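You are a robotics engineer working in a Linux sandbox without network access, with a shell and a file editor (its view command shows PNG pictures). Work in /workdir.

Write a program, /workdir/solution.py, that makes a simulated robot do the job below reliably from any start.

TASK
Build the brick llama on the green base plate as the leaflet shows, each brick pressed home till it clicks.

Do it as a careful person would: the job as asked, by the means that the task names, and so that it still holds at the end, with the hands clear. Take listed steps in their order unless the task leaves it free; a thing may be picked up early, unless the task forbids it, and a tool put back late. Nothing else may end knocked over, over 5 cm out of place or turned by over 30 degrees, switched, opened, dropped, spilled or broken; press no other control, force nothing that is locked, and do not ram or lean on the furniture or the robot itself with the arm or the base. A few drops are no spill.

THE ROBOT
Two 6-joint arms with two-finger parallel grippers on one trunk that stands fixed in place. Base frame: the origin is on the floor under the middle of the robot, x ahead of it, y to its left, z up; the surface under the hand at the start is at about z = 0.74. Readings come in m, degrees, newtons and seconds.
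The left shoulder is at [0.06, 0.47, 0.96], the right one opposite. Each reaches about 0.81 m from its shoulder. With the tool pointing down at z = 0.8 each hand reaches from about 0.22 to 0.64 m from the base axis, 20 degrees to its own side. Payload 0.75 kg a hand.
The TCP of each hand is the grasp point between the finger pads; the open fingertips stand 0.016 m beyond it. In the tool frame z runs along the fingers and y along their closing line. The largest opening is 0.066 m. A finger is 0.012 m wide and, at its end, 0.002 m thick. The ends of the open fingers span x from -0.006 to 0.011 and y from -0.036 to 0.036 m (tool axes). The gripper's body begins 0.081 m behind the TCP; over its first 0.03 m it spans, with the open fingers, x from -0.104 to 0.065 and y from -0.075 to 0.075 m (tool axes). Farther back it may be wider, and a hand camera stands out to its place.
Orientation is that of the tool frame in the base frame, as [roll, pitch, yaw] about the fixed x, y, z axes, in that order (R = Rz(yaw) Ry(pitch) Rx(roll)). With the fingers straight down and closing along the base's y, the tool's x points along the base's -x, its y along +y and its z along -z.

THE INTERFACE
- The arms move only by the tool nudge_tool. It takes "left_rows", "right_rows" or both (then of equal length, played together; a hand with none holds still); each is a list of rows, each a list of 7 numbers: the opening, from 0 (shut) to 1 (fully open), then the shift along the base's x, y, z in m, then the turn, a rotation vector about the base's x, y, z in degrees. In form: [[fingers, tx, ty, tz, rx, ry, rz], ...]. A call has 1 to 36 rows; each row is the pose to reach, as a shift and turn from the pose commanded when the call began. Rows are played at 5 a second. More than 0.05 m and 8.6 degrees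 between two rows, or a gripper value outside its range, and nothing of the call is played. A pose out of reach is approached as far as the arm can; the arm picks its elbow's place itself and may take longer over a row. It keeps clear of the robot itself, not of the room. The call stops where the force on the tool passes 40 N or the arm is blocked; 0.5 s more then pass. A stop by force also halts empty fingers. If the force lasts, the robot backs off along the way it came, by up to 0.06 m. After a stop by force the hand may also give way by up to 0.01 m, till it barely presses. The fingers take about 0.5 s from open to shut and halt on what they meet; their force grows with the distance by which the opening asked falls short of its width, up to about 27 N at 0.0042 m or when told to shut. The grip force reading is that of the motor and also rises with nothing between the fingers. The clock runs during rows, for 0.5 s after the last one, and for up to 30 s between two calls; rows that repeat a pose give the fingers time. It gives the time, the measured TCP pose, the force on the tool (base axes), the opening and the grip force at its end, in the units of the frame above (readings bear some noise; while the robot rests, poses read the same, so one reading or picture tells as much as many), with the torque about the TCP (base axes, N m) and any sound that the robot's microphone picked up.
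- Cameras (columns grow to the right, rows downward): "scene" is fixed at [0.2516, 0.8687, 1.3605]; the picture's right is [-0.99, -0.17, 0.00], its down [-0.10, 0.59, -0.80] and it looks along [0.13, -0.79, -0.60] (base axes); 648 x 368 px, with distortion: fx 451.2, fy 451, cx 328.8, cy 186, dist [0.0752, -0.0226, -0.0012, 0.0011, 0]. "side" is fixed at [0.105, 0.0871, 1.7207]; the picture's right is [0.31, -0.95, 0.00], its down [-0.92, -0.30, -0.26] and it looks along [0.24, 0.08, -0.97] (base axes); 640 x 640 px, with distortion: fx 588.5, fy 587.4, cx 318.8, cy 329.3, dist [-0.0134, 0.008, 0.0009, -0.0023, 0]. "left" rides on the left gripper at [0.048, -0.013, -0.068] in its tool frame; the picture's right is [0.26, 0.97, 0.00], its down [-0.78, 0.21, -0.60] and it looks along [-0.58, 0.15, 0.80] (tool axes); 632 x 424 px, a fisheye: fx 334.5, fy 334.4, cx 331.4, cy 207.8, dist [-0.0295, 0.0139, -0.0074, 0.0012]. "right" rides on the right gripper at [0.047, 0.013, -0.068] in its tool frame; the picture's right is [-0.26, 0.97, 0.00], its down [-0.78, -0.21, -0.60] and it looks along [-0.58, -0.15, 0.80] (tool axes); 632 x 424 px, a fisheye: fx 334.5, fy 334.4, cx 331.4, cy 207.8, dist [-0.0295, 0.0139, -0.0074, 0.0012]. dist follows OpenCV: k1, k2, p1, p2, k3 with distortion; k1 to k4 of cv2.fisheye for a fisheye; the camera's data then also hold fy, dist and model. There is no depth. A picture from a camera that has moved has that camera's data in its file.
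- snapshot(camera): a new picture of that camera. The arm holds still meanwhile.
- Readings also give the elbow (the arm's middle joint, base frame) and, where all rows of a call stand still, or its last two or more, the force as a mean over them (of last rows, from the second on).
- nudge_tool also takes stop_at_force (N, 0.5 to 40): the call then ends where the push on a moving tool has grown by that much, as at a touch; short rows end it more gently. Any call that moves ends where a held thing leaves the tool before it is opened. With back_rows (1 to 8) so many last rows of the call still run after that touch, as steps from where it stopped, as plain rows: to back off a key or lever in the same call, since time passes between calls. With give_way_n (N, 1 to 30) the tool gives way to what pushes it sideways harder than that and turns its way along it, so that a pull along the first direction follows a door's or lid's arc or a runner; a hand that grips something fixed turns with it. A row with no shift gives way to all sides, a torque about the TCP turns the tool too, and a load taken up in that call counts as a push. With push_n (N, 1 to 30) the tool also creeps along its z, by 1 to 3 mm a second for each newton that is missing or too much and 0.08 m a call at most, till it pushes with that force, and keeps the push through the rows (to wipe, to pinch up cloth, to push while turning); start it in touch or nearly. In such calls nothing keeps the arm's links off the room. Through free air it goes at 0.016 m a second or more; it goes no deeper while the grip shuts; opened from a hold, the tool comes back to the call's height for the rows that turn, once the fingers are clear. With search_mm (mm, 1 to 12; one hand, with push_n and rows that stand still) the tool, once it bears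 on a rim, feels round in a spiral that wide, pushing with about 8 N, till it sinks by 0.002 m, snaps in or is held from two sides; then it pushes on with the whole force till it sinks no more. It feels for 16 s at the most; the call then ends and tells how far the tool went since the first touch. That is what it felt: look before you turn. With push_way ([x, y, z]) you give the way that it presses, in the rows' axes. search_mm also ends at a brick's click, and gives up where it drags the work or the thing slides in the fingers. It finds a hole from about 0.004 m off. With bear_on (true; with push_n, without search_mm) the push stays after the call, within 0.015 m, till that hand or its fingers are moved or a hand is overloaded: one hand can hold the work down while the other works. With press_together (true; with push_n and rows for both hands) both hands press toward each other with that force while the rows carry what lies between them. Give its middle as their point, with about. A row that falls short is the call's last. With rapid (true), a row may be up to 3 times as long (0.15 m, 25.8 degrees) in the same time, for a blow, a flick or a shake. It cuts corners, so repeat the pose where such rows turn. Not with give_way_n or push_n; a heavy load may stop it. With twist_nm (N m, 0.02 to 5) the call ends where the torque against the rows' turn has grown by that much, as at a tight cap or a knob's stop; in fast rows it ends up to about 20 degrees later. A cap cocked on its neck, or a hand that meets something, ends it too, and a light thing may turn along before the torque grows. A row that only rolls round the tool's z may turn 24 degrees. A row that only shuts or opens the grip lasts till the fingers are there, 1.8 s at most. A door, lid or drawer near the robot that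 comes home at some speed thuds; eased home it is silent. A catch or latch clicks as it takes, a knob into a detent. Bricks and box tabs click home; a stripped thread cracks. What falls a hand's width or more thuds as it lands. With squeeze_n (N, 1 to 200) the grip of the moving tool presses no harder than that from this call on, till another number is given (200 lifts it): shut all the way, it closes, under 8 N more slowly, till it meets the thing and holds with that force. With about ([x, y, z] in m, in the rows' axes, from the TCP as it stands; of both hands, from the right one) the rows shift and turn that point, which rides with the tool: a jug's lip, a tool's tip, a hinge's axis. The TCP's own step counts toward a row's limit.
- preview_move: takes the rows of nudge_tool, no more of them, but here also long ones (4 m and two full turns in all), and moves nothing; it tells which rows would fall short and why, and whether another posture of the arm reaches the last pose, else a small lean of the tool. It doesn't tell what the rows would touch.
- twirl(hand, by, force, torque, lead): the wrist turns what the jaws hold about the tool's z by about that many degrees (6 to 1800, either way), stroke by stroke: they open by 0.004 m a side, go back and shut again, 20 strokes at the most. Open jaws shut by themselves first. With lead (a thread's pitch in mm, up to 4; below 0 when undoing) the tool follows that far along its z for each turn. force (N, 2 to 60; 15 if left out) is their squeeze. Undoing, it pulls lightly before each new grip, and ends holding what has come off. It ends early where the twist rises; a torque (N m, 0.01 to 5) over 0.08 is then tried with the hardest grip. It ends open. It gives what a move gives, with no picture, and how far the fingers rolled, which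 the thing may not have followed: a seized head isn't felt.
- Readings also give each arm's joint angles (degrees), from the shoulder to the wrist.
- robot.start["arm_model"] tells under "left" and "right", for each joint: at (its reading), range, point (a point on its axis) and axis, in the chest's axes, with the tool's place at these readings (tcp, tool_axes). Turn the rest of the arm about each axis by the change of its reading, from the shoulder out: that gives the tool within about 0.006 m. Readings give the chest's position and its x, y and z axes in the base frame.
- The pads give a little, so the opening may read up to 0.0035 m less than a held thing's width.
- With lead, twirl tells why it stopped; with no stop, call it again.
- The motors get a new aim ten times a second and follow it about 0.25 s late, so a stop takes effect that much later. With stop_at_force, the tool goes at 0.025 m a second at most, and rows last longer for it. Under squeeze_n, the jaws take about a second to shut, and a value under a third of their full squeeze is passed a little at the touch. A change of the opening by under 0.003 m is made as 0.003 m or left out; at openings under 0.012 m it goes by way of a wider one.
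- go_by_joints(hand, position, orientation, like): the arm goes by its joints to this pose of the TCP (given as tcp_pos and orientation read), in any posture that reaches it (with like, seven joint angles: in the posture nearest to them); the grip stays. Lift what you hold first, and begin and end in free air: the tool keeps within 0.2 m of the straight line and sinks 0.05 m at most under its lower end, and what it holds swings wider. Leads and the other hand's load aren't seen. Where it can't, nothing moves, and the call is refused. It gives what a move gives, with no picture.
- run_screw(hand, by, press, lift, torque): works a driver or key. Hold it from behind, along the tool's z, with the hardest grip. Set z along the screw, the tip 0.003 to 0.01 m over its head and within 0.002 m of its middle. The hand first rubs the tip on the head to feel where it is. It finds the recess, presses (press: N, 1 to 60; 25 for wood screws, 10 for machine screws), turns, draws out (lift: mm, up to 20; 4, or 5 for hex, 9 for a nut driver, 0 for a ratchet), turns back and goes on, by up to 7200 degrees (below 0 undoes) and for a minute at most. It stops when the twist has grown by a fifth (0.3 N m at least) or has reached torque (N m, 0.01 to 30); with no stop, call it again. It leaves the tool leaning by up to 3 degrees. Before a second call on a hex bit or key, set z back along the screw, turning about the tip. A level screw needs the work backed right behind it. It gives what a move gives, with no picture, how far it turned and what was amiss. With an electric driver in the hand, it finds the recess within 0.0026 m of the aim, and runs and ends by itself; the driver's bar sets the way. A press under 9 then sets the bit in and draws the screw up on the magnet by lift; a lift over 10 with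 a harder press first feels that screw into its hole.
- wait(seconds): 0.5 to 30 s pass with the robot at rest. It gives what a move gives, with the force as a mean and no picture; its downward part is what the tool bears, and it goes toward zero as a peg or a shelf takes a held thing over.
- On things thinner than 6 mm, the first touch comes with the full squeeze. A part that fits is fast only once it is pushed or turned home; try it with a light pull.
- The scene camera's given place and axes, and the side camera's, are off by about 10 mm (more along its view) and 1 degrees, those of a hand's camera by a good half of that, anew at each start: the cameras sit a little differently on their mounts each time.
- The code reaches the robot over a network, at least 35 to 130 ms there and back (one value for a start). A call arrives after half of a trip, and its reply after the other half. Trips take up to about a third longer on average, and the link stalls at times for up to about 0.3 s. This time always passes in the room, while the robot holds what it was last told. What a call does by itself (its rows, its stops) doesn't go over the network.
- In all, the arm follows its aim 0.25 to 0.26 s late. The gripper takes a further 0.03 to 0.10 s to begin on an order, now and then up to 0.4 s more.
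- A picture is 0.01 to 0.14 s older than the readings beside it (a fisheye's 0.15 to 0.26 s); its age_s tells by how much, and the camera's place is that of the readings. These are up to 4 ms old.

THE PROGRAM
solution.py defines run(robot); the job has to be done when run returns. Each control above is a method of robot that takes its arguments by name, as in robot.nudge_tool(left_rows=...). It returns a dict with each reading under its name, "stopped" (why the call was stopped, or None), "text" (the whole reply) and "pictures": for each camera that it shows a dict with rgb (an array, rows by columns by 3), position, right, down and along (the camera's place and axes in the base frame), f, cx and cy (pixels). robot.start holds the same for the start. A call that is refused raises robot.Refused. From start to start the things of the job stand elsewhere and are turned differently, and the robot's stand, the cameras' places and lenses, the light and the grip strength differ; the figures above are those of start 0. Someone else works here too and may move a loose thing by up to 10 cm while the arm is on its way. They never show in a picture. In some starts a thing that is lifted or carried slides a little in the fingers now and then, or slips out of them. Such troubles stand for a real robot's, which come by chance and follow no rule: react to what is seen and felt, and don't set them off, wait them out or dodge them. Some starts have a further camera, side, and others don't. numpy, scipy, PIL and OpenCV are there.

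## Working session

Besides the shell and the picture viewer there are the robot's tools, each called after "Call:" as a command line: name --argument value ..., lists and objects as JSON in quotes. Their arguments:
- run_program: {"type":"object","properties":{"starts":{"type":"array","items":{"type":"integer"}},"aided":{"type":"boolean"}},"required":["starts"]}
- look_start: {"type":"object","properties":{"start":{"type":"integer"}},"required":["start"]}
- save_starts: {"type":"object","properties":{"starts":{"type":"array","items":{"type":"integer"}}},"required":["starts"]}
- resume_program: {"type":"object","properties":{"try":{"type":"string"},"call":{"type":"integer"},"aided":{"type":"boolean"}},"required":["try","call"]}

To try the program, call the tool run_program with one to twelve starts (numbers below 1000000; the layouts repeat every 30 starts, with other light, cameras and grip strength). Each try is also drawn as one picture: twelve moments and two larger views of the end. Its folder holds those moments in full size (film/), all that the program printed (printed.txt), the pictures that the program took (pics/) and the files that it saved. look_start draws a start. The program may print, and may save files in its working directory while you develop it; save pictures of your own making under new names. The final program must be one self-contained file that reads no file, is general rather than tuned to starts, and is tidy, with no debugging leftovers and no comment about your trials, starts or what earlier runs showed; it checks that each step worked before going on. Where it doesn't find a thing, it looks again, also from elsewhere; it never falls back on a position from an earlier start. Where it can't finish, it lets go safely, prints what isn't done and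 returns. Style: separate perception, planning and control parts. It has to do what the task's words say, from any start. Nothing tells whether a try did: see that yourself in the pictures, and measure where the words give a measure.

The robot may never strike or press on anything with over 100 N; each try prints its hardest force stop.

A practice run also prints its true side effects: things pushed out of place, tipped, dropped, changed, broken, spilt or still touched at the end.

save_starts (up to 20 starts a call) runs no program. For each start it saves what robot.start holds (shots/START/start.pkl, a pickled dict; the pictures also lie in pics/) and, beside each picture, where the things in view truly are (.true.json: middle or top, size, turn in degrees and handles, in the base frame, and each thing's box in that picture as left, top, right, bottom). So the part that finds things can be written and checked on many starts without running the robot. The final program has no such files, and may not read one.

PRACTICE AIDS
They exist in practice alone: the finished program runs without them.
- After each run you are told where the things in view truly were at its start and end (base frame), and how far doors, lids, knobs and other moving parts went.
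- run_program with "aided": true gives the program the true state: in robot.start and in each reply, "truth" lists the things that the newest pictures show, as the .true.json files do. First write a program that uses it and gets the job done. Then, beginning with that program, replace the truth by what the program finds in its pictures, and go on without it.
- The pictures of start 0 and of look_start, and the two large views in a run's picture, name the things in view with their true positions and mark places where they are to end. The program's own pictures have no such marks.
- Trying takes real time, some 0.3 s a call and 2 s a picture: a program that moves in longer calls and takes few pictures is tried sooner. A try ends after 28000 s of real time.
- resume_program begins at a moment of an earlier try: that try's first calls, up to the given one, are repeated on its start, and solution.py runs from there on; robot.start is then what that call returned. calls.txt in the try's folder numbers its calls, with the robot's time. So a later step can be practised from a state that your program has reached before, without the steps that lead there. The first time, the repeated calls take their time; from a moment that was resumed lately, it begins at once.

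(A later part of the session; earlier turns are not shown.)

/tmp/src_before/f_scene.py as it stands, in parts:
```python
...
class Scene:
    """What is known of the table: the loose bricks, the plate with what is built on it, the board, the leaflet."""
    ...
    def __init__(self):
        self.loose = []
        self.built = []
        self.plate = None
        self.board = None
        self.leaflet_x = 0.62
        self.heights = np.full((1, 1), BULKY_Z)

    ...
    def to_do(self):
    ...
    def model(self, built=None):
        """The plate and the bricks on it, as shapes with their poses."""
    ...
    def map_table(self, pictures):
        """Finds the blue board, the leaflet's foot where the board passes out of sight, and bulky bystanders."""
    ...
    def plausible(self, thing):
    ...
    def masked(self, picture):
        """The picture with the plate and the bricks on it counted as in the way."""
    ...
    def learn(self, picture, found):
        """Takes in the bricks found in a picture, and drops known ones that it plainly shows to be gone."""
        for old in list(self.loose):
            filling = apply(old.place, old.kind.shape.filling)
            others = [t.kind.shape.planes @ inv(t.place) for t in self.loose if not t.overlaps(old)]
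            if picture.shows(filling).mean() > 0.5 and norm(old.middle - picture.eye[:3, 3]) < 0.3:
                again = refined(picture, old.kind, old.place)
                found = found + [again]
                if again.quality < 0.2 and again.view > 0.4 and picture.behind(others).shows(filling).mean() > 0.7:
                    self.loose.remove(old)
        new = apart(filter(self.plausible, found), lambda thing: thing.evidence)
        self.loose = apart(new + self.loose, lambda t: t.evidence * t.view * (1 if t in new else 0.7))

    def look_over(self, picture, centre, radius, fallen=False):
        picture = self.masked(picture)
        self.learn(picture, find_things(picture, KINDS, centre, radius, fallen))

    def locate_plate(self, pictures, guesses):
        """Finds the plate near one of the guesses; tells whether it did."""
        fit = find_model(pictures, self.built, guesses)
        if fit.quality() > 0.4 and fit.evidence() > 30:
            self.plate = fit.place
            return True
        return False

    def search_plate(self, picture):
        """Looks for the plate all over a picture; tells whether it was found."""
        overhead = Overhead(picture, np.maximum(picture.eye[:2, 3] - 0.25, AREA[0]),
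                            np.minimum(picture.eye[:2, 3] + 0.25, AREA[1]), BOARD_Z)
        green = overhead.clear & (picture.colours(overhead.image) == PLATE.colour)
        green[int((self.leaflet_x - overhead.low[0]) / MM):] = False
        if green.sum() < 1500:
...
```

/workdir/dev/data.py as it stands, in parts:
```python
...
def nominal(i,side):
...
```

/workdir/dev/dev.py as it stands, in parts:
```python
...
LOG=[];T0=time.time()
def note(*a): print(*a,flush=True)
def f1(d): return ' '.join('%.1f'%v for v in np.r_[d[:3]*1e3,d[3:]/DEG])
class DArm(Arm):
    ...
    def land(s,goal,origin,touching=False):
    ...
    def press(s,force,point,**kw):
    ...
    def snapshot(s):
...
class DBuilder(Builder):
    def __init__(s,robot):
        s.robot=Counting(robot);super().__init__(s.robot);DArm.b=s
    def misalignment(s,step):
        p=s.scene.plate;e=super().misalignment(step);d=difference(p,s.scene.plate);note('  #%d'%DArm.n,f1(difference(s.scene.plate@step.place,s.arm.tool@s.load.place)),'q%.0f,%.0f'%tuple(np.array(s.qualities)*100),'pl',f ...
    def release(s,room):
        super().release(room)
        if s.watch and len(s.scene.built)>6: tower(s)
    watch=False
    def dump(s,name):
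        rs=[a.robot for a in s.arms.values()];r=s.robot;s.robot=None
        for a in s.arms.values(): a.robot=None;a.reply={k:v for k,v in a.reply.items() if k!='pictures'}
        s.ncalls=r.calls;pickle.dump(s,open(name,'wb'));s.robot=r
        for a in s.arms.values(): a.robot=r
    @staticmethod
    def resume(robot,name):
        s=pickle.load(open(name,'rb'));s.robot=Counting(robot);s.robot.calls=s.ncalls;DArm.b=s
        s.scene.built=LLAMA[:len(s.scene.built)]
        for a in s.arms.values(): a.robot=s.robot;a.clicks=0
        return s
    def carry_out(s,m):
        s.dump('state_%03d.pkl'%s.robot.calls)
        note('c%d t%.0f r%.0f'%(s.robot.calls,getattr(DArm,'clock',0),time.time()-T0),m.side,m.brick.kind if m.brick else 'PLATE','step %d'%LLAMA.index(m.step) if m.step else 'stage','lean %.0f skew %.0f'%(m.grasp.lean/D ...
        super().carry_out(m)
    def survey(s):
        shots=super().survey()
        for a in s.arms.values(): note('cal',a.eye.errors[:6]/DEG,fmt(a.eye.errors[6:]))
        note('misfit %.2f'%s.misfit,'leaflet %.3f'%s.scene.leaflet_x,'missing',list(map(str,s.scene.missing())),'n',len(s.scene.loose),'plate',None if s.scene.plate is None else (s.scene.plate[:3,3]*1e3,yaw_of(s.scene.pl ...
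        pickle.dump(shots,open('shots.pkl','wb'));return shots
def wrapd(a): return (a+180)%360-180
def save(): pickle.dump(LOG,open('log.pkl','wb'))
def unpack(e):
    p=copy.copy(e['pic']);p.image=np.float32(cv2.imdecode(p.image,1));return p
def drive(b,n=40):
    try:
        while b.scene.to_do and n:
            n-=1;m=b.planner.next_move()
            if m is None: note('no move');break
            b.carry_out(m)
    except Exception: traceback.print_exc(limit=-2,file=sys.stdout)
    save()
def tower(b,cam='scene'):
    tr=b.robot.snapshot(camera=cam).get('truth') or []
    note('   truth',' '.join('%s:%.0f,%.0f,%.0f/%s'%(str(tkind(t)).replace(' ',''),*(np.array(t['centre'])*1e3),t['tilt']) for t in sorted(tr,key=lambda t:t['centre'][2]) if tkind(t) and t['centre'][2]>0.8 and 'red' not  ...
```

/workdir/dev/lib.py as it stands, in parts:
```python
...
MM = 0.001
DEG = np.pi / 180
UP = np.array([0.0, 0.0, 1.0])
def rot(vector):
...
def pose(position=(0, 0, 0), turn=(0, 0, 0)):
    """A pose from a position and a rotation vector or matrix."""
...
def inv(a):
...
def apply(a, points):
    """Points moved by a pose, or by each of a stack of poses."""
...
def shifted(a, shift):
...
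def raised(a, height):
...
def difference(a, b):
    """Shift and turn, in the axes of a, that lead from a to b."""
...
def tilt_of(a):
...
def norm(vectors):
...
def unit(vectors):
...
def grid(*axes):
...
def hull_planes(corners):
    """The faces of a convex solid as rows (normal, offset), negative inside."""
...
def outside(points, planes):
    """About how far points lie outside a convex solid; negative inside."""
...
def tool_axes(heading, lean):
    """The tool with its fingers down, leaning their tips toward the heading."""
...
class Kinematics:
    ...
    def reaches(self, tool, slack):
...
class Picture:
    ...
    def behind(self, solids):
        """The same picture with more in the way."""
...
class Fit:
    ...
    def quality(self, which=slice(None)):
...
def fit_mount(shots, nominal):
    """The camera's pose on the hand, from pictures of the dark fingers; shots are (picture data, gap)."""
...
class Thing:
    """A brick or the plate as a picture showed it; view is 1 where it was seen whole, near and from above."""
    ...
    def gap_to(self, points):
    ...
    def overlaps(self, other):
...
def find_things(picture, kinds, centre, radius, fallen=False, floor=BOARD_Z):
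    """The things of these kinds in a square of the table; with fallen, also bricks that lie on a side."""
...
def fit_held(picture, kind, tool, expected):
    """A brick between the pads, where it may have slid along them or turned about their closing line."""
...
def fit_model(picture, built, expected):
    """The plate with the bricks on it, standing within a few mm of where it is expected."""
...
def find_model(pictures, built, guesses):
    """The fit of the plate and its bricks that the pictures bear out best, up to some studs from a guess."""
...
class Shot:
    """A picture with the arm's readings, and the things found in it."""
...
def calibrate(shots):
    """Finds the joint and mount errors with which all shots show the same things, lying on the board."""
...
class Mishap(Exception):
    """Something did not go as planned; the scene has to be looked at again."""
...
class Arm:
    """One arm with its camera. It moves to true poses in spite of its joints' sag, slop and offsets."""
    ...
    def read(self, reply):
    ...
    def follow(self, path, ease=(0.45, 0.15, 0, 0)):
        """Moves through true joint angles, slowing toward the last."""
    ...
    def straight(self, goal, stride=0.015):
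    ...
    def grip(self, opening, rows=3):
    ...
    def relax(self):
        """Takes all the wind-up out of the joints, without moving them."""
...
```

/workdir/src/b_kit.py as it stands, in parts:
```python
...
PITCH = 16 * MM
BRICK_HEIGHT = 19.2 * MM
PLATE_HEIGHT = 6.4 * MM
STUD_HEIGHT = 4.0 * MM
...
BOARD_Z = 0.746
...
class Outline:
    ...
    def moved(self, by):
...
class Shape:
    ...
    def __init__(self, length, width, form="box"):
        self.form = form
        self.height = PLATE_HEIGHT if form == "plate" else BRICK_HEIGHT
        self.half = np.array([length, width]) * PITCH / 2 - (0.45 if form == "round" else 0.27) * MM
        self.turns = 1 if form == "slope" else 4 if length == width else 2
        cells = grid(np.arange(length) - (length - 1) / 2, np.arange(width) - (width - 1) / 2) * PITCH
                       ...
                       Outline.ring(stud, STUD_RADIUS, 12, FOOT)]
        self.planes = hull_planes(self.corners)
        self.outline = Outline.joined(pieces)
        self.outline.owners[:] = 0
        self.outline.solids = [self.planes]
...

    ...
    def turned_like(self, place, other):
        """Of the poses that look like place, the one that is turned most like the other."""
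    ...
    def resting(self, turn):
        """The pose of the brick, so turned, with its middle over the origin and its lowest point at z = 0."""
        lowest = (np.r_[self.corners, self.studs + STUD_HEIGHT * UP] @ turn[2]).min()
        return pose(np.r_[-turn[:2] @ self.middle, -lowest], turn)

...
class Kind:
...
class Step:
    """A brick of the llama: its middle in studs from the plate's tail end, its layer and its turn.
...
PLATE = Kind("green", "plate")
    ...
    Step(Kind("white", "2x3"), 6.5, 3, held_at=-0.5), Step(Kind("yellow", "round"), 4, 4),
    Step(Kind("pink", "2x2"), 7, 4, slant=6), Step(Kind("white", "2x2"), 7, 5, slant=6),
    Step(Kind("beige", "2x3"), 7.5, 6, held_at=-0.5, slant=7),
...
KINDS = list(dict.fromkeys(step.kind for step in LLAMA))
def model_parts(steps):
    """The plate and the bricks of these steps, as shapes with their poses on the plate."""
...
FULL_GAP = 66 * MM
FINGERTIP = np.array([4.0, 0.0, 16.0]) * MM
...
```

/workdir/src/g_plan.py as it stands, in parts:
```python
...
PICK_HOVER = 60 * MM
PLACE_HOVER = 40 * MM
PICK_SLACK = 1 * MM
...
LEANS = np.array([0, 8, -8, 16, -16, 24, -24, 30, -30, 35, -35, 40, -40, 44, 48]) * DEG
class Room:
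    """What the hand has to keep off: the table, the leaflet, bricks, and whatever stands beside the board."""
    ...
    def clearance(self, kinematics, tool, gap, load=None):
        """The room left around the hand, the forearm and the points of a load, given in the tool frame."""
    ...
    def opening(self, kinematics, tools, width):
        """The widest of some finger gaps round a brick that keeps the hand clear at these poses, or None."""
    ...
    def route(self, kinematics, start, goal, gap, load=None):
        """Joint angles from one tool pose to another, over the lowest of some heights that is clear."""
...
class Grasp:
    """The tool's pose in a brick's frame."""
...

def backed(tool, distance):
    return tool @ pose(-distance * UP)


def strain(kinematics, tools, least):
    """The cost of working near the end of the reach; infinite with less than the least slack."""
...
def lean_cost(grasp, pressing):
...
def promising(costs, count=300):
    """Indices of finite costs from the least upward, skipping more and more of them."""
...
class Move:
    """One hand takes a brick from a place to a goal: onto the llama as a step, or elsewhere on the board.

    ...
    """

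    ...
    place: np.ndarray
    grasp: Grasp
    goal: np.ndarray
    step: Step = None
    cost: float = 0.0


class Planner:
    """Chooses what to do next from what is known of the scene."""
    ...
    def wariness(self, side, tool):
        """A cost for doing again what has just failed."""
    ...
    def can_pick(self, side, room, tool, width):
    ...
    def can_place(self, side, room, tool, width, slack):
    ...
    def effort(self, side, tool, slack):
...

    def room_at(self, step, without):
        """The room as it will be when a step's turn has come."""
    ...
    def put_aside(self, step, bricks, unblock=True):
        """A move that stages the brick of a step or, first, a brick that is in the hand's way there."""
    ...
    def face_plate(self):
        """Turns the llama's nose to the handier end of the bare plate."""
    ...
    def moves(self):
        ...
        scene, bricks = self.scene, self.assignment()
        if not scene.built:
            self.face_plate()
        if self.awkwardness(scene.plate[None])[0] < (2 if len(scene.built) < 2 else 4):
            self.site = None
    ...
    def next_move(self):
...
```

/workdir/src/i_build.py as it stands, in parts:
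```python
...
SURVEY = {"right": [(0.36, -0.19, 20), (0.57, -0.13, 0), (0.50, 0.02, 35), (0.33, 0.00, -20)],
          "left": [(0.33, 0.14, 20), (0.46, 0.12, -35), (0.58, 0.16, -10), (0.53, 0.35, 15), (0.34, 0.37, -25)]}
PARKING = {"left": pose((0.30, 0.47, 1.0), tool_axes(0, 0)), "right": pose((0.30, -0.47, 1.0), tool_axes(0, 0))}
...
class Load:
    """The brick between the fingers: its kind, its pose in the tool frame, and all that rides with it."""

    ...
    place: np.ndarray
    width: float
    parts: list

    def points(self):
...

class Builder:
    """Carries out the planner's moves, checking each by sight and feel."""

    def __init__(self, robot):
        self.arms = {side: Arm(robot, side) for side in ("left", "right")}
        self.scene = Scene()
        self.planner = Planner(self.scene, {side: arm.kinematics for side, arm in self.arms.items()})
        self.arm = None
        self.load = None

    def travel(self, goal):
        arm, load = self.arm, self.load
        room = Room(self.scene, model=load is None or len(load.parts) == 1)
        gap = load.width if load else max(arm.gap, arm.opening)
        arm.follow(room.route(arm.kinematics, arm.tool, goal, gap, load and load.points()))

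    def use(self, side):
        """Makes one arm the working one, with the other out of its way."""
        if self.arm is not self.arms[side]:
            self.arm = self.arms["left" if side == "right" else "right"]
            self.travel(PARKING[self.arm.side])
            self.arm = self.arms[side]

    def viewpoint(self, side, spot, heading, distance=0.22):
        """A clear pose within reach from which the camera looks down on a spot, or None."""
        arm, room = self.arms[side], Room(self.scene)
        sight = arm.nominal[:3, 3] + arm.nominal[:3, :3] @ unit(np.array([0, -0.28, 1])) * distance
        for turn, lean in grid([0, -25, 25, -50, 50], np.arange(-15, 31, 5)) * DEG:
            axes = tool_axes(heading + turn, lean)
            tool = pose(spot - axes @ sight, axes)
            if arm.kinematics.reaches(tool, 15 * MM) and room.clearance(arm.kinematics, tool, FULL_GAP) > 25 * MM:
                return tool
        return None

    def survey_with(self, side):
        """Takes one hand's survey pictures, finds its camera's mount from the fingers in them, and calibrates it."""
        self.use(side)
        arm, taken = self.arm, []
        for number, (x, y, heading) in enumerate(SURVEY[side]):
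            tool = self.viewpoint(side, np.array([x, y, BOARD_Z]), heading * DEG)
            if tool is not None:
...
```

View /workdir/v/a.png

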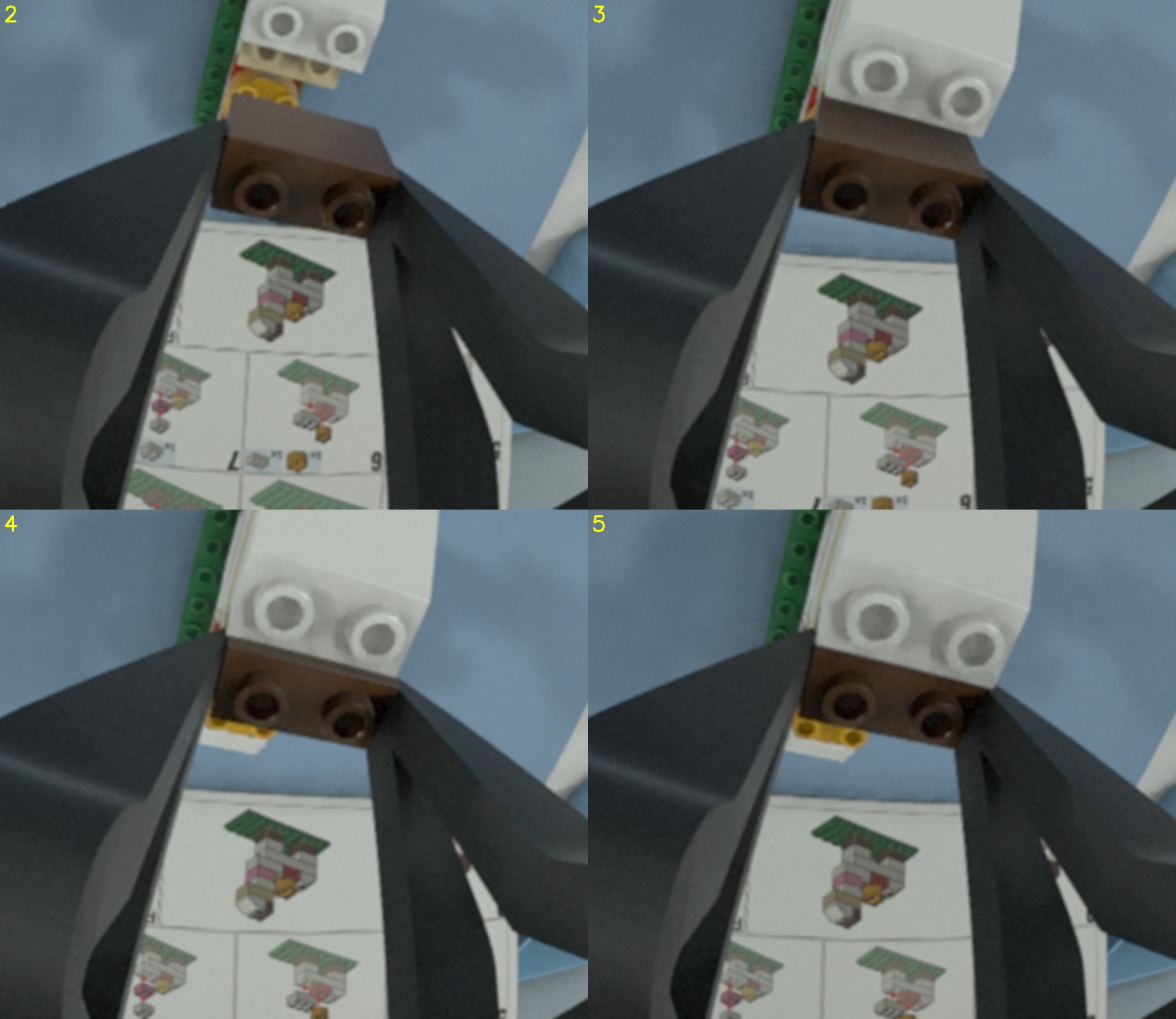

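```bash
cd /workdir
python3 - <<'EOF'
s=open('src/b_kit.py').read()
a=s.index('    Step(Kind("pink"');b=s.index(']\nKINDS')
s=s[:a]+'''    Step(Kind("pink", "2x2"), 7, 4, slant=6), Step(Kind("white", "2x2"), 7, 5, slant=8),
    Step(Kind("beige", "2x3"), 7.5, 6, held_at=-0.5, slant=8), Step(Kind("brown", "1x2"), 6.5, 7, 90, studs=2),
    Step(Kind("white", "slope"), 8, 7, held_at=-0.3, slant=14),
'''+s[b:]
open('src/b_kit.py','w').write(s)

s=open('src/f_scene.py').read()
s=s.replace('''        """Takes in the bricks found in a picture, and drops known ones that it plainly shows to be gone."""''',
'''        """Takes in and gives back the bricks of a picture; drops known ones that it plainly shows to be gone."""''')
s=s.replace('''(1 if t in new else 0.7))

    def look_over(self, picture, centre, radius, fallen=False):
        picture = self.masked(picture)
        self.learn(picture, find_things(picture, KINDS, centre, radius, fallen))
''','''(1 if t in new else 0.7))
        return new

    def look_over(self, picture, centre, radius, fallen=False):
        """Learns the bricks in a square of the table; with fallen, also those on a side or on top of the llama."""
        picture = self.masked(picture)
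        kinds = list({step.kind: None for step in self.to_do})
        found = find_things(picture, kinds, centre, radius, fallen)
        if fallen and self.plate is not None and norm(self.plate[:2, 3] - centre[:2]) < radius + 0.05:
            for layer in range(self.built[-1].layer + 2 if self.built else 1):
                floor = self.plate[2, 3] + PLATE_HEIGHT + STUD_HEIGHT + layer * BRICK_HEIGHT
                found += filter(self.lies_on_model, find_things(picture, self.missing(), self.plate[:3, 3], 0.11, True, floor))
        return self.learn(picture, found)

    def lies_on_model(self, thing):
        """Whether a brick touches the plate or the llama without being part of it."""
        filling = apply(thing.place, thing.kind.shape.filling)
        gaps = np.min([outside(apply(inv(place), filling), shape.planes) for shape, place in self.model()], 0)
        return 0 < gaps.min() < 12 * MM
''')
s+='''
    def absent(self, picture):
        """The steps whose bricks a picture of the llama ought to show and does not."""
        fit = find_model([picture], self.built, [self.plate])
        parts = [fit.seen.owners == number + 1 for number in range(len(self.built))]
        return [step for step, part in zip(self.built, parts) if part.sum() > 30 and fit.quality(part) < 0.2]
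'''
open('src/f_scene.py','w').write(s)

s=open('src/g_plan.py').read()
s=s.replace('''def backed(tool, distance):''','''def turnovers(brick):
    """Ways to roll a fallen brick toward upright between the fingers, as (grasp, its turn when it is let go)."""
    shape, axes = brick.kind.shape, brick.place[:3, :3]
    tilt = tilt_of(brick.place)
    lines = [unit(np.cross(axes[:, 2], UP))] if tilt < 160 * DEG else [axes[:, 0], axes[:, 1]]
    for line in lines:
        width = np.ptp(shape.corners @ axes.T @ line)
        for sign, lean, roll in grid([1, -1], LEANS[abs(LEANS) > 20 * DEG], np.array([66, 78]) * DEG):
            heading = np.arctan2(sign * line[1], sign * line[0]) - np.pi / 2
            tool = tool_axes(heading, lean)
            turn = tool_axes(heading, lean - roll * np.sign(lean)) @ tool.T @ axes
            if width < 50 * MM and tilt_of(turn) < tilt - 60 * DEG:
                place = pose(brick.middle + tool @ (4 * MM * UP - FINGERTIP), tool)
                yield Grasp(inv(brick.place) @ place, width, lean, 0.0), turn


def backed(tool, distance):''')
s=s.replace('''    def room_at(self, step, without):''','''    def free_goal(self, side, grasp, shape, rest, near, without=()):
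        """The nearest free pose on the board, in the attitude rest, at which a hand can let a brick go."""
        room = Room(self.scene, without)
        poses, costs = self.spots(shape, room, self.site)
        poses = poses @ rest
        costs += norm(poses[:, :3, 3] - near) / 0.1 + strain(self.arms[side], poses @ grasp.tool, PICK_SLACK + 3 * MM)
        return next((poses[n] for n in promising(costs)
                     if self.can_place(side, room, poses[n] @ grasp.tool, grasp.width, PICK_SLACK)), None)

    def turn_over(self, brick):
        """A move that stands a fallen brick up, or rolls it from its studs onto its side."""
        shape, room = brick.kind.shape, Room(self.scene, [brick])
        options = [(self.effort(side, brick.place @ grasp.tool, PICK_SLACK) + lean_cost(grasp, False) + 8 * tilt_of(turn)
                    + self.wariness(side, brick.place @ grasp.tool), side, grasp, turn)
                   for grasp, turn in turnovers(brick) for side in self.arms]
        for cost, side, grasp, turn in sorted(options, key=lambda option: option[0]):
            if cost < np.inf and self.can_pick(side, room, brick.place @ grasp.tool, grasp.width):
                goal = self.free_goal(side, grasp, shape, shape.resting(turn), brick.middle, [brick])
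                if goal is not None:
                    return Move(side, brick, brick.place, grasp, goal)
        return None

    def room_at(self, step, without):''')
s=s.replace('''        if not scene.built:
            self.face_plate()
''','''        yield from (self.turn_over(brick) for brick in bricks.values() if not brick.upright)
        yield from (self.put_aside(step, bricks) for step in bricks if scene.lies_on_model(bricks[step]))
        if not scene.built:
            self.face_plate()
''')
open('src/g_plan.py','w').write(s)
EOF
python3 - <<'EOF'
s=open('/workdir/src/i_build.py').read()
a=s.index('class Builder:')
s=s[:a]+'''class Builder:
    """Carries out the planner's moves, checking each by sight and feel."""

    def __init__(self, robot):
        self.arms = {side: Arm(robot, side) for side in SURVEY}
        self.scene = Scene()
        self.planner = Planner(self.scene, {side: arm.kinematics for side, arm in self.arms.items()})
        self.arm = None
        self.load = None
        self.trouble_spot = None
        self.sweeps = 0
        self.unfound = []

    # ----- Getting about -----

    def travel(self, goal):
        arm, load = self.arm, self.load
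        room = Room(self.scene, model=load is None or len(load.parts) == 1)
        gap = load.width if load else max(arm.gap, arm.opening)
        arm.follow(room.route(arm.kinematics, arm.tool, goal, gap, load and load.points()))

    def park(self, side):
        self.arm = self.arms[side]
        if norm((self.arm.tool - PARKING[side])[:3, 3]) > 0.03:
            self.travel(PARKING[side])

    def use(self, side):
        """Makes one arm the working one, with the other out of its way."""
        if self.arm is not self.arms[side]:
            self.park("left" if side == "right" else "right")
            self.arm = self.arms[side]

    # ----- Looking -----

    def viewpoint(self, side, spot, heading):
        """A clear pose within reach from which the camera looks down on a spot, or None."""
        arm, room = self.arms[side], Room(self.scene)
        for distance, turn, lean in grid([0.22, 0.29], np.array([0, -25, 25, -50, 50]) * DEG, np.arange(-15, 31, 5) * DEG):
            sight = arm.nominal[:3, 3] + arm.nominal[:3, :3] @ unit(np.array([0, -0.28, 1])) * distance
            axes = tool_axes(heading + turn, lean)
            tool = pose(spot - axes @ sight, axes)
            if arm.kinematics.reaches(tool, 15 * MM) and room.clearance(arm.kinematics, tool, FULL_GAP) > 25 * MM:
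                return tool
        return None

    def look(self):
        """A picture of the working hand's camera, with the held brick counted as in the way."""
        picture, load = self.arm.look(), self.load
        return picture.behind([hull_planes(apply(self.arm.tool @ load.place, load.kind.shape.box))] if load else [])

    def look_at(self, spot, heading):
        """A picture of a spot from above, by the working hand if it can get there; None if no hand can."""
        for side in sorted(self.arms, key=lambda side: side != self.arm.side)[:1 if self.load else 2]:
            tool = self.viewpoint(side, spot, heading)
            if tool is not None:
                self.use(side)
                self.arm.opening = 0 if self.load else FULL_GAP
                self.travel(tool)
                return self.look()
        return None

    def survey_with(self, side):
        """Takes one hand's survey pictures, finds its camera's mount from the fingers in them, and calibrates it."""
        self.use(side)
        arm, taken = self.arm, []
        for number, (x, y, heading) in enumerate(SURVEY[side]):
            tool = self.viewpoint(side, np.array([x, y, BOARD_Z]), heading * DEG)
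            if tool is not None:
                arm.opening = FULL_GAP * (0.8 if number % 2 else 1)
                self.travel(raised(tool, 8 * MM))
                arm.land(tool, 8 * MM * UP)
                taken.append((arm.snapshot(), arm.angles, arm.gap))
        arm.eye.mount = fit_mount([(data, gap) for data, _, gap in taken], arm.nominal)[0]
        shots = [Shot(arm.eye, angles, arm.picture(data, angles, gap)) for data, angles, gap in taken]
        for shot in shots:
            shot.things = find_things(shot.picture, KINDS + [PLATE], shot.picture.eye[:3, 3] + [0.07, 0, 0], 0.22)
        calibrate(shots)
        return shots

    def survey(self):
        """Calibrates both arms and their cameras, and maps the table."""
        scene = self.scene
        scene.heights[:] = BOARD_Z + 0.04
        shots = [shot for side in SURVEY for shot in self.survey_with(side)]
        self.misfit = calibrate(shots)
        scene.map_table([shot.picture for shot in shots])
        plates = [(thing, shot) for shot in shots for thing in shot.things if thing.kind == PLATE and scene.plausible(thing)]
        plates.sort(key=lambda entry: -entry[0].evidence)
        if plates:
            scene.locate_plate([shot.picture for _, shot in plates[:3]], [plates[0][0].place])
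        for shot in shots:
            scene.learn(scene.masked(shot.picture), [thing for thing in shot.things if thing.kind != PLATE])
        return shots

    def sweep(self, done):
        """Looks the table over, from the spot of the last trouble outward and each time from elsewhere, till done."""
        scene, self.sweeps = self.scene, self.sweeps + 1
        spots = [np.array([x, y, BOARD_Z]) for views in SURVEY.values() for x, y, _ in views]
        if self.trouble_spot is not None:
            first = np.r_[self.trouble_spot[:2], BOARD_Z]
            spots = [first, first] + sorted(spots, key=lambda spot: norm(spot - first))
        for number, spot in enumerate(spots):
            picture = self.look_at(spot, (0, 70, -70, 35, -35)[(number + self.sweeps - 1) % 5] * DEG)
            if picture is not None:
                if scene.plate is None or not scene.plate_seen:
                    scene.search_plate(picture)
                scene.look_over(picture, spot, 0.16, fallen=True)
            if done():
                return

    def search(self):
        """Looks for the plate and for bricks that are not known, unless that has just been in vain."""
        scene = self.scene
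        missing = scene.missing()
        if not scene.plate_seen or set(missing) - set(self.unfound) or scene.to_do[0].kind not in [t.kind for t in scene.loose]:
            self.sweep(lambda: scene.plate_seen and not scene.missing())
            self.unfound = scene.missing()
        if not scene.plate_seen:
            raise Mishap("the plate is not to be seen")

    def find_plate(self, picture):
        """Finds the plate about where it was, or gives it up as moved."""
        if not self.scene.locate_plate([picture], [self.scene.plate]):
            self.scene.plate_seen = False
            self.scene.search_plate(picture)
            raise Mishap("the plate is not where it was")

    # ----- Taking and laying down -----

    def seize(self, tool, width, room):
        """Brings the open fingers along their length to a tool pose and shuts them on something of that width."""
        arm = self.arm
        arm.opening = room.opening(arm.kinematics, [tool, backed(tool, 15 * MM)], width) or width + 7 * MM
        for _ in range(3):
            arm.land(tool, -12 * MM * tool[:3, 2])
            error = difference(tool, arm.tool)[:3]
            if error[2] < -5 * MM:
                break
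            if norm(error) < 2.5 * MM:
                return arm.grip(0, rows=5)
        raise Mishap("the fingers do not get round the brick")

    def pick(self, move):
        """Picks the loose brick up; tells whether it was still where the move takes it to be."""
        arm, scene, kind = self.arm, self.scene, move.brick.kind
        arm.opening = min(move.grasp.width + 20 * MM, FULL_GAP)
        self.travel(backed(move.place @ move.grasp.tool, PICK_HOVER))
        picture = arm.look()
        seen = scene.look_over(picture, move.place[:3, 3], 0.06 + kind.shape.half[0], fallen=not move.brick.upright)
        for brick in seen:
            place = kind.shape.turned_like(brick.place, move.place)
            if brick.kind == kind and norm(difference(move.place, place) / np.repeat([8 * MM, 10 * DEG], 3)) < 1:
                break
        else:
            scene.loose = [thing for thing in scene.loose if thing is not move.brick] + [t for t in seen if t not in scene.loose]
            scene.look_over(picture, move.place[:3, 3], 0.16)
            return False
        scene.loose = [thing for thing in scene.loose if not thing.overlaps(brick)]
        self.seize(place @ move.grasp.tool, move.grasp.width, Room(scene))
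        self.load = Load(kind, inv(arm.tool) @ place, move.grasp, [(kind.shape, np.eye(4))])
        self.check_grip()
        arm.straight(raised(arm.tool, PLACE_HOVER))
        return True

    def holds(self):
        load = self.load
        least = load.grasp.width - (12 if load.grasp.skew and load.kind.form != "round" else 5) * MM
        return least < self.arm.gap < load.grasp.width + 3 * MM

    def check_grip(self):
        if not self.holds():
            raise Mishap(f"the {self.load.kind} is not in the fingers")

    def see_load(self):
        """Takes a picture, finds the held brick in it, and gives the picture with that brick in the way."""
        arm, load = self.arm, self.load
        self.check_grip()
        picture = arm.look()
        fit = fit_held(picture, load.kind, arm.tool, arm.tool @ load.place)
        self.qualities = [fit.quality()]
        if fit.quality() > 0.25:
            load.place = inv(arm.tool) @ fit.place
        return picture.behind([hull_planes(apply(arm.tool @ load.place, load.kind.shape.box))])

    def holding(self, place):
        """The tool pose that puts the held brick at that place."""
        return place @ inv(self.load.place)

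    def release(self, room):
        arm, width = self.arm, self.load.width
        self.load = None
        arm.grip(room.opening(arm.kinematics, [arm.tool], width) or width + 7 * MM)
        arm.straight(raised(arm.tool, PLACE_HOVER))

    def put_down(self, goal):
        """Lays the held brick on the board; where it has slipped too far to come level, it is let go askew."""
        arm, scene, load = self.arm, self.scene, self.load
        self.travel(raised(self.holding(goal), PLACE_HOVER))
        picture = self.look() if load.grasp.skew else self.see_load()
        scene.look_over(picture, goal[:3, 3], 0.08)
        if any(thing.gap_to(apply(goal, load.kind.shape.filling)).min() < 12 * MM for thing in scene.loose):
            raise Mishap("something lies where the brick was to go")
        tool = self.holding(goal)
        if not self.planner.can_place(arm.side, Room(scene), tool, load.width, PICK_SLACK):
            tool = goal @ load.grasp.tool
        lowest = apply(tool @ load.place, load.kind.shape.solid)[:, 2].min()
        arm.land(raised(tool, BOARD_Z + 0.5 * MM - lowest), 10 * MM * UP, touching=True)
        self.release(Room(scene))
        self.trouble_spot = goal[:3, 3]
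        if tilt_of(goal) < 1 * DEG:
            scene.loose.append(Thing(load.kind, goal, evidence=20, view=0.5))

    def lay_aside(self):
        """Lays the held brick on the nearest free spot."""
        arm, load = self.arm, self.load
        shape = load.kind.shape
        rest = np.eye(4) if tilt_of(arm.tool @ load.place) < 35 * DEG else shape.resting((arm.tool @ load.place)[:3, :3])
        goal = self.planner.free_goal(arm.side, load.grasp, shape, rest, arm.tool[:3, 3])
        if goal is None:
            raise Mishap("there is no free spot for the brick")
        self.put_down(goal)

    def carry_plate(self, move):
        arm, scene, step = self.arm, self.scene, move.step
        arm.opening = min(move.grasp.width + 20 * MM, FULL_GAP)
        self.travel(backed(move.place @ move.grasp.tool, PICK_HOVER))
        self.find_plate(arm.look())
        others = [other for other in scene.built if other is not step]
        self.seize(scene.plate @ step.place @ move.grasp.tool, move.grasp.width, Room(scene, built=others))
        parts = [(shape, inv(step.place) @ place) for shape, place in model_parts(scene.built)]
        self.load = Load(step.kind, inv(arm.tool) @ scene.plate @ step.place, move.grasp, parts)
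        scene.plate_seen = False
        self.check_grip()
        arm.straight(raised(arm.tool, PLACE_HOVER))
        self.travel(raised(self.holding(move.goal), PLACE_HOVER))
        self.see_load()
        arm.land(self.holding(move.goal), 10 * MM * UP, touching=True)
        scene.plate = move.goal @ inv(step.place)
        self.release(Room(scene, built=others))
        self.find_plate(arm.look())

    # ----- Building -----

    def misalignment(self, step):
        """Looks at the held brick and the llama; gives how far the brick is beside its seat, and how far above it."""
        picture = self.see_load()
        fit = fit_model(picture, self.scene.built, self.scene.plate)
        self.qualities.append(fit.quality())
        if fit.quality() > 0.35:
            self.scene.plate = fit.place
        else:
            self.find_plate(picture)
        feet = step.kind.shape.studs * [1, 1, 0]
        errors = apply(inv(self.scene.plate @ step.place) @ self.arm.tool @ self.load.place, feet) - feet
        return norm(errors[:, :2]).max(), errors[:, 2].mean()

    def press_home(self, step):
        """Presses the held brick down, harder while it is on the studs but silent; tells whether it is home."""
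        arm, force = self.arm, 8 + 2.6 * step.studs
        way = self.scene.plate[:3, :3] @ rot((0, step.slant * DEG, 0)) @ -UP
        point = apply(self.scene.plate @ step.place, (step.held_at * PITCH, 0, 0))
        arm.clicks = 0
        while True:
            arm.press(force * way, point)
            aside, height = self.misalignment(step)
            force += 5
            home = arm.clicks and height < 1.5 * MM
            if home or (aside > 0.9 * MM and height > 2.5 * MM) or arm.force[2] > 29 or force > 36:
                arm.relax()
                return home or height < 0.7 * MM

    def attach(self, move):
        arm, scene, step = self.arm, self.scene, move.step
        beside = [other for other in scene.built if other.layer == step.layer and abs(other.middle - step.middle) < 2.6]
        away = sum(np.sign(step.middle - other.middle) for other in beside) * 1.5 * MM * scene.plate[:3, 0]
        self.trouble_spot = move.goal[:3, 3]
        self.travel(shifted(self.holding(raised(move.goal, PLACE_HOVER)), 2 * away))
        self.find_plate(self.see_load())
        bias = np.zeros(3)
        for attempt in range(13):
            seat = scene.plate @ step.place
            if not self.planner.can_place(arm.side, Room(scene), self.holding(seat), self.load.width, 2 * MM):
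                raise Mishap(f"the {step.kind} cannot be brought to its seat as it is held")
            if attempt == 0:
                arm.land(shifted(self.holding(raised(seat, 9 * MM)), 1.5 * away), 9 * MM * UP + away)
                self.misalignment(step)
                continue
            goal = self.holding(raised(seat, 2.5 * MM))
            arm.land(shifted(goal, -bias), 9 * MM * UP + away, touching=True)
            bias += 0.4 * (arm.tool - goal)[:3, 3] * [1, 1, 0]
            aside, height = self.misalignment(step)
            if height > STUD_HEIGHT + 0.7 * MM:
                bias += 0.5 * MM * UP
            if (aside < 1 * MM or height < 2.5 * MM) and self.press_home(step):
                self.release(Room(scene))
                return scene.built.append(step)
        raise Mishap(f"the {step.kind} does not click")

    def carry_out(self, move):
        self.use(move.side)
        self.trouble_spot = move.place[:3, 3]
        if move.brick is None:
            self.carry_plate(move)
        elif self.pick(move):
            self.attach(move) if move.step else self.put_down(move.goal)

    def recover(self):
        """Gets the working hand free and empty after a mishap."""
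        arm, scene = self.arm, self.scene
        if self.load and not self.holds():
            self.trouble_spot, self.load = arm.tool[:3, 3], None
        if self.load is None:
            arm.grip(max(arm.opening, arm.gap + 6 * MM))
        if Room(scene).clearance(arm.kinematics, arm.tool, arm.gap, self.load and self.load.points()) < 25 * MM:
            arm.straight(raised(arm.tool, PLACE_HOVER))
        if self.load and len(self.load.parts) > 1:
            lowest = apply(arm.tool, self.load.points())[:, 2].min()
            arm.straight(raised(arm.tool, BOARD_Z - lowest))
            scene.plate = arm.tool @ self.load.place @ self.load.parts[0][1]
            self.release(Room(scene, model=False))
        elif self.load:
            if not scene.plate_seen:
                self.sweep(lambda: scene.plate_seen)
            self.lay_aside()

    def inspect(self):
        """Looks at the finished llama from two sides, and takes steps back whose bricks are not on it."""
        scene = self.scene
        pictures = [self.look_at(raised(scene.plate, 0.07)[:3, 3], heading * DEG) for heading in (-40, 40)]
        absent = [set(scene.absent(picture)) for picture in pictures if picture is not None]
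        while absent and all(scene.built[-1] in steps for steps in absent):
            print(f"The {scene.built.pop().kind} is not on the llama.")

    def build(self):
        self.survey()
        troubled, move = False, None
        for _ in range(120):
            try:
                if troubled:
                    self.recover()
                troubled, move = False, None
                if not self.scene.to_do:
                    self.inspect()
                if not self.scene.to_do:
                    return
                self.search()
                move = self.planner.next_move()
                if move is None:
                    self.sweep(lambda: False)
                else:
                    self.carry_out(move)
            except Mishap as mishap:
                print(f"Mishap: {mishap}.")
                if move and not troubled:
                    self.planner.failures.append((move.side, move.place @ move.grasp.tool))
                troubled = True
            if self.sweeps > 12:
                return

    def withdraw(self):
        for side in sorted(self.arms, key=lambda side: side != self.arm.side):
            self.park(side)


def run(robot):
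    builder = Builder(robot)
    builder.build()
    builder.withdraw()
    left = builder.scene.to_do
    print("Not built: " + ", ".join(str(step.kind) for step in left) if left else "The llama is built.")
'''
s=s.replace('''    width: float
    parts: list
''','''    grasp: Grasp
    parts: list

    @property
    def width(self):
        return self.grasp.width
''').replace("its kind, its pose in the tool frame, and all","its kind, its pose in the tool frame, its grasp, and all")
open('/workdir/src/i_build.py','w').write(s)
s=open('/workdir/src/f_scene.py').read()
s=s.replace("        self.plate = None\n","        self.plate = None\n        self.plate_seen = False\n").replace("            self.plate = fit.place\n","            self.plate, self.plate_seen = fit.place, True\n")
open('/workdir/src/f_scene.py','w').write(s)
s=open('/workdir/src/b_kit.py').read()
s=s.replace("        self.planes = hull_planes(self.corners)\n","        self.planes = hull_planes(self.corners)\n        self.solid = np.r_[self.corners, self.studs + STUD_HEIGHT * UP]\n").replace("(np.r_[self.corners, self.studs + STUD_HEIGHT * UP] @ turn[2]).min()","(self.solid @ turn[2]).min()")
open('/workdir/src/b_kit.py','w').write(s)
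s=open('/workdir/dev/dev.py').read()
a=s.index('def drive(');b=s.index('def tower')
s=s[:a]+'''def drive(b,survey=True):
    if not survey: b.survey=lambda:None
    try: b.build();b.withdraw();note('DONE',len(b.scene.built))
    except Exception: traceback.print_exc(limit=-3,file=sys.stdout)
    save();sys.stdout.flush()
'''+s[b:]
s=s.replace("s.ncalls=r.calls;","s.ncalls=r.calls;s.__dict__.pop('survey',0);")
s=s.replace("    watch=False\n","""    watch=False
    def look_at(s,spot,heading):
        p=super().look_at(spot,heading);note('  look #%d'%DArm.n if p else '  no view',(spot[:2]*1e3).round(),'missing',list(map(str,s.scene.missing())),s.scene.plate_seen);return p
""")
# the log goes to a file; only a digest is printed
s=s.replace("def note(*a): print(*a,flush=True)","""OUT=[]
def note(*a): OUT.append(' '.join(map(str,a)));print(OUT[-1],file=open('notes.txt','a'))
lib.print=note""")
s=s.replace("def save(): pickle.dump(LOG,open('log.pkl','wb'))","""def save():
    pickle.dump(LOG,open('log.pkl','wb'))
    print('moves',sum(l[0]=='c' and l[1]!='a' for l in OUT),'pics',DArm.n,'pops',sum('pop' in l for l in OUT),'looks',sum('look #' in l for l in OUT),'real %.0f'%(time.time()-T0));print('\\n'.join([l[:130] for l in OUT if l.startswith(('Mishap','DONE','The')) or 'thud' in l][-8:]))""")
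open('/workdir/dev/dev.py','w').write(s)
EOF
dev/build.sh; cat > dev/plain.py <<'EOF'
import sys; sys.path.insert(0,'/workdir/dev')
from dev import *
def run(robot):
    drive(DBuilder(robot))
EOF
cp dev/plain.py solution.py; cat dev/data.py | head -20; export OMP_NUM_THREADS=1 OPENBLAS_NUM_THREADS=1; cd dev; (python3 sim.py 0 2 4 6 8 10 12 14 16 18 20 22 24 26 28 > /tmp/s0 &  python3 sim.py 1 3 5 7 9 11 13 15 17 19 21 23 25 27 29 > /tmp/s1; wait); sort -n /tmp/s0 /tmp/s1 | cut -c1-200
```

```text
from dbg import *; from truth import *
def loadpic(path):
    d=json.load(open(path+'.json'));d['rgb']=cv2.imread(path+'.png')[...,::-1].copy();return d
def nominal(i,side):
    s=start(i);T=pose(s[side+'_tcp_pos'],Rotation.from_euler('xyz',s[side+'_orientation'],degrees=True).as_matrix());return inv(T)@camera_pose(s['pictures'][side])
STARTS=[0,2,5,8,13,19,10,24]
FING={'left':(0,1,2),'right':(0,1,2)}
SURV={'left':(0,3,4,5,6,7),'right':(0,3)}
def raw(i,side,n): return loadpic(sorted(glob.glob(f'/workdir/runs/009_start{i}/pics/*_{side}.png'))[n+1][:-4])
def survey(i):
    out=[]
    for side in FING:
        nom=nominal(i,side);m,q=fit_mount([(raw(i,side,n),0.0659) for n in SURV[side][:2]],nom)
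        for n in SURV[side]:
            d=raw(i,side,n);T=camera_pose(d)@inv(nom);out.append(Picture(d,T@m,[b@inv(T) for b in finger_solids(0.0659)]))
    return out
0 17 2s  L L8 L-8 L L8 L8 L8 (r24) L L8 L (r8) L (r44) L8 L L
1 18 4s  L8 [PLATE l8 [0.42 0.25] 180] (l30) L L L L L L (r8) L (r16) L L8 L8 L L-16 L
2 19 15s  R16 (l-8) [PLATE r30 [0.37 0.15] -135] L L L16 L L8 L (r) L L-16 (l48s20) L (r) L L8 L L-8
3 17 2s  L8 R16 R16 L L L8 L8 L L8 L (l-40) L (r) L8 L (l30) L
4 20 5s  (r-8) L8 [PLATE l8 [0.43 0.09] 59] R16 R16 L L L L (r24) L (r-8) L L8 (r30) L (r) L L-8 L8
5 16 4s  L L8 L L L L L L16 L L (r35s20) L L16 L (l44) L
6 21 7s  (l) (r) L16 [PLATE l16 [0.43 0.13] 105] (r30) L8 L16 L L8 L L (r) L (l-24) L L (r) L L L L8
7 19 3s  (r16) L (r30) L8 L8 L L L L (r) L (r) L L (l35) L L-16 L L-8
8 18 6s  (l-30) L16 (r) L8 L8 L16 L L L8 L L (l24s20) L (l44s-10) L L L L
9 20 6s  (l) L16 [PLATE l24 [0.4  0.09] 89] (l48) L L L16 L L L L (l40) L L (r8) L8 (r24) L8 L-16 L
10 19 3s  L16 (r) L L (r24) L L L16 L-8 (r) L (r16) L L (r48) L L16 L L-8
11 20 5s  (l16) L8 [PLATE l8 [0.46 0.13] 75] L8 L L L L L (r) L (r35s-30) L L (r) L (r16) L L L
12 16 2s  (l24) L L16 L8 L L L8 L8 (r16) L8 L-16 L L L-16 L8 L
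13 15 2s  L8 L16 R16 R16 L L L (r) L8 R16 L R16 L-16 L L
14 17 3s  (l35) R-16 R8 R8 L8 L-16 L-16 (l) R8 R24 L24 L8 L8 L16 L16 (r35) L8
15 17 2s  L L24 L8 L L L (l) L8 (r24) L L8 L L16 L-8 L (r48) L
16 20 7s  L-24 [PLATE l30 [0.37 0.09] 105] L8 L L8 L8 L L (r) L8 L (l-24s20) L (r8) L (r16) L8 L (r-35) L8
17 20 4s  L-24 [PLATE l30 [0.45 0.25] 29] (r16) L L L8 L-16 L L (r30) L (r16) L L-16 (r16) L (r) L L L-8
18 20 5s  L-16 [PLATE l16 [0.45 0.09] 59] R16 L L8 (l40) L L L (r24) L (l24) L L (r) L8 (r30) L L8 L
19 16 3s  (l8) L L-16 L L L L L (l44) L L L L-8 L L L
20 18 4s  (l8) R24 (l) [PLATE r40 [0.45 0.13] -45] L L L L L L (l35) L L-16 L8 L8 L L L8
21 20 3s  L8 L8 R16 L16 L L8 L (r) L8 (r24) L (l40) L (r8) L (r) L8 L-8 (r35) L
22 16 3s  L L16 L-8 L L8 L8 L-8 (l35) L L8 L L (r) L8 L-8 L
23 21 5s  R-24 [PLATE r30 [ 0.42 -0.14] 165] R-16 R R (l16) R8 (l) R R-8 (r8) R8 R R (l8) R R8 (l) R (l) R
24 18 3s  (l35) L8 (r16) L L L8 L (l35) L L (r48s20) L8 L8 L L16 L L L
25 18 3s  R16 [PLATE l8 [0.39 0.07] 119] (r35) R16 L L L L8 L (r16) L L L8 L8 (r) L8 L L8
26 19 3s  L R8 L (r) L L L L (l16) L L (r35) L8 (r16) L (r8) L L L
27 22 5s  (l44) (l-35s-20) (l35) L (r44s-20) L16 L8 (r-16) L16 L L8 L8 L (r) L16 (l35) L (r35) L L L-8 L
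28 16 2s  L L16 L16 L L8 L8 L16 (r24) L (r35s-45) L8 L8 L L L L8
29 19 3s  (l-35s20) L (r16) L L L L L L (r) L L8 L (r40) L (r) L L L
```

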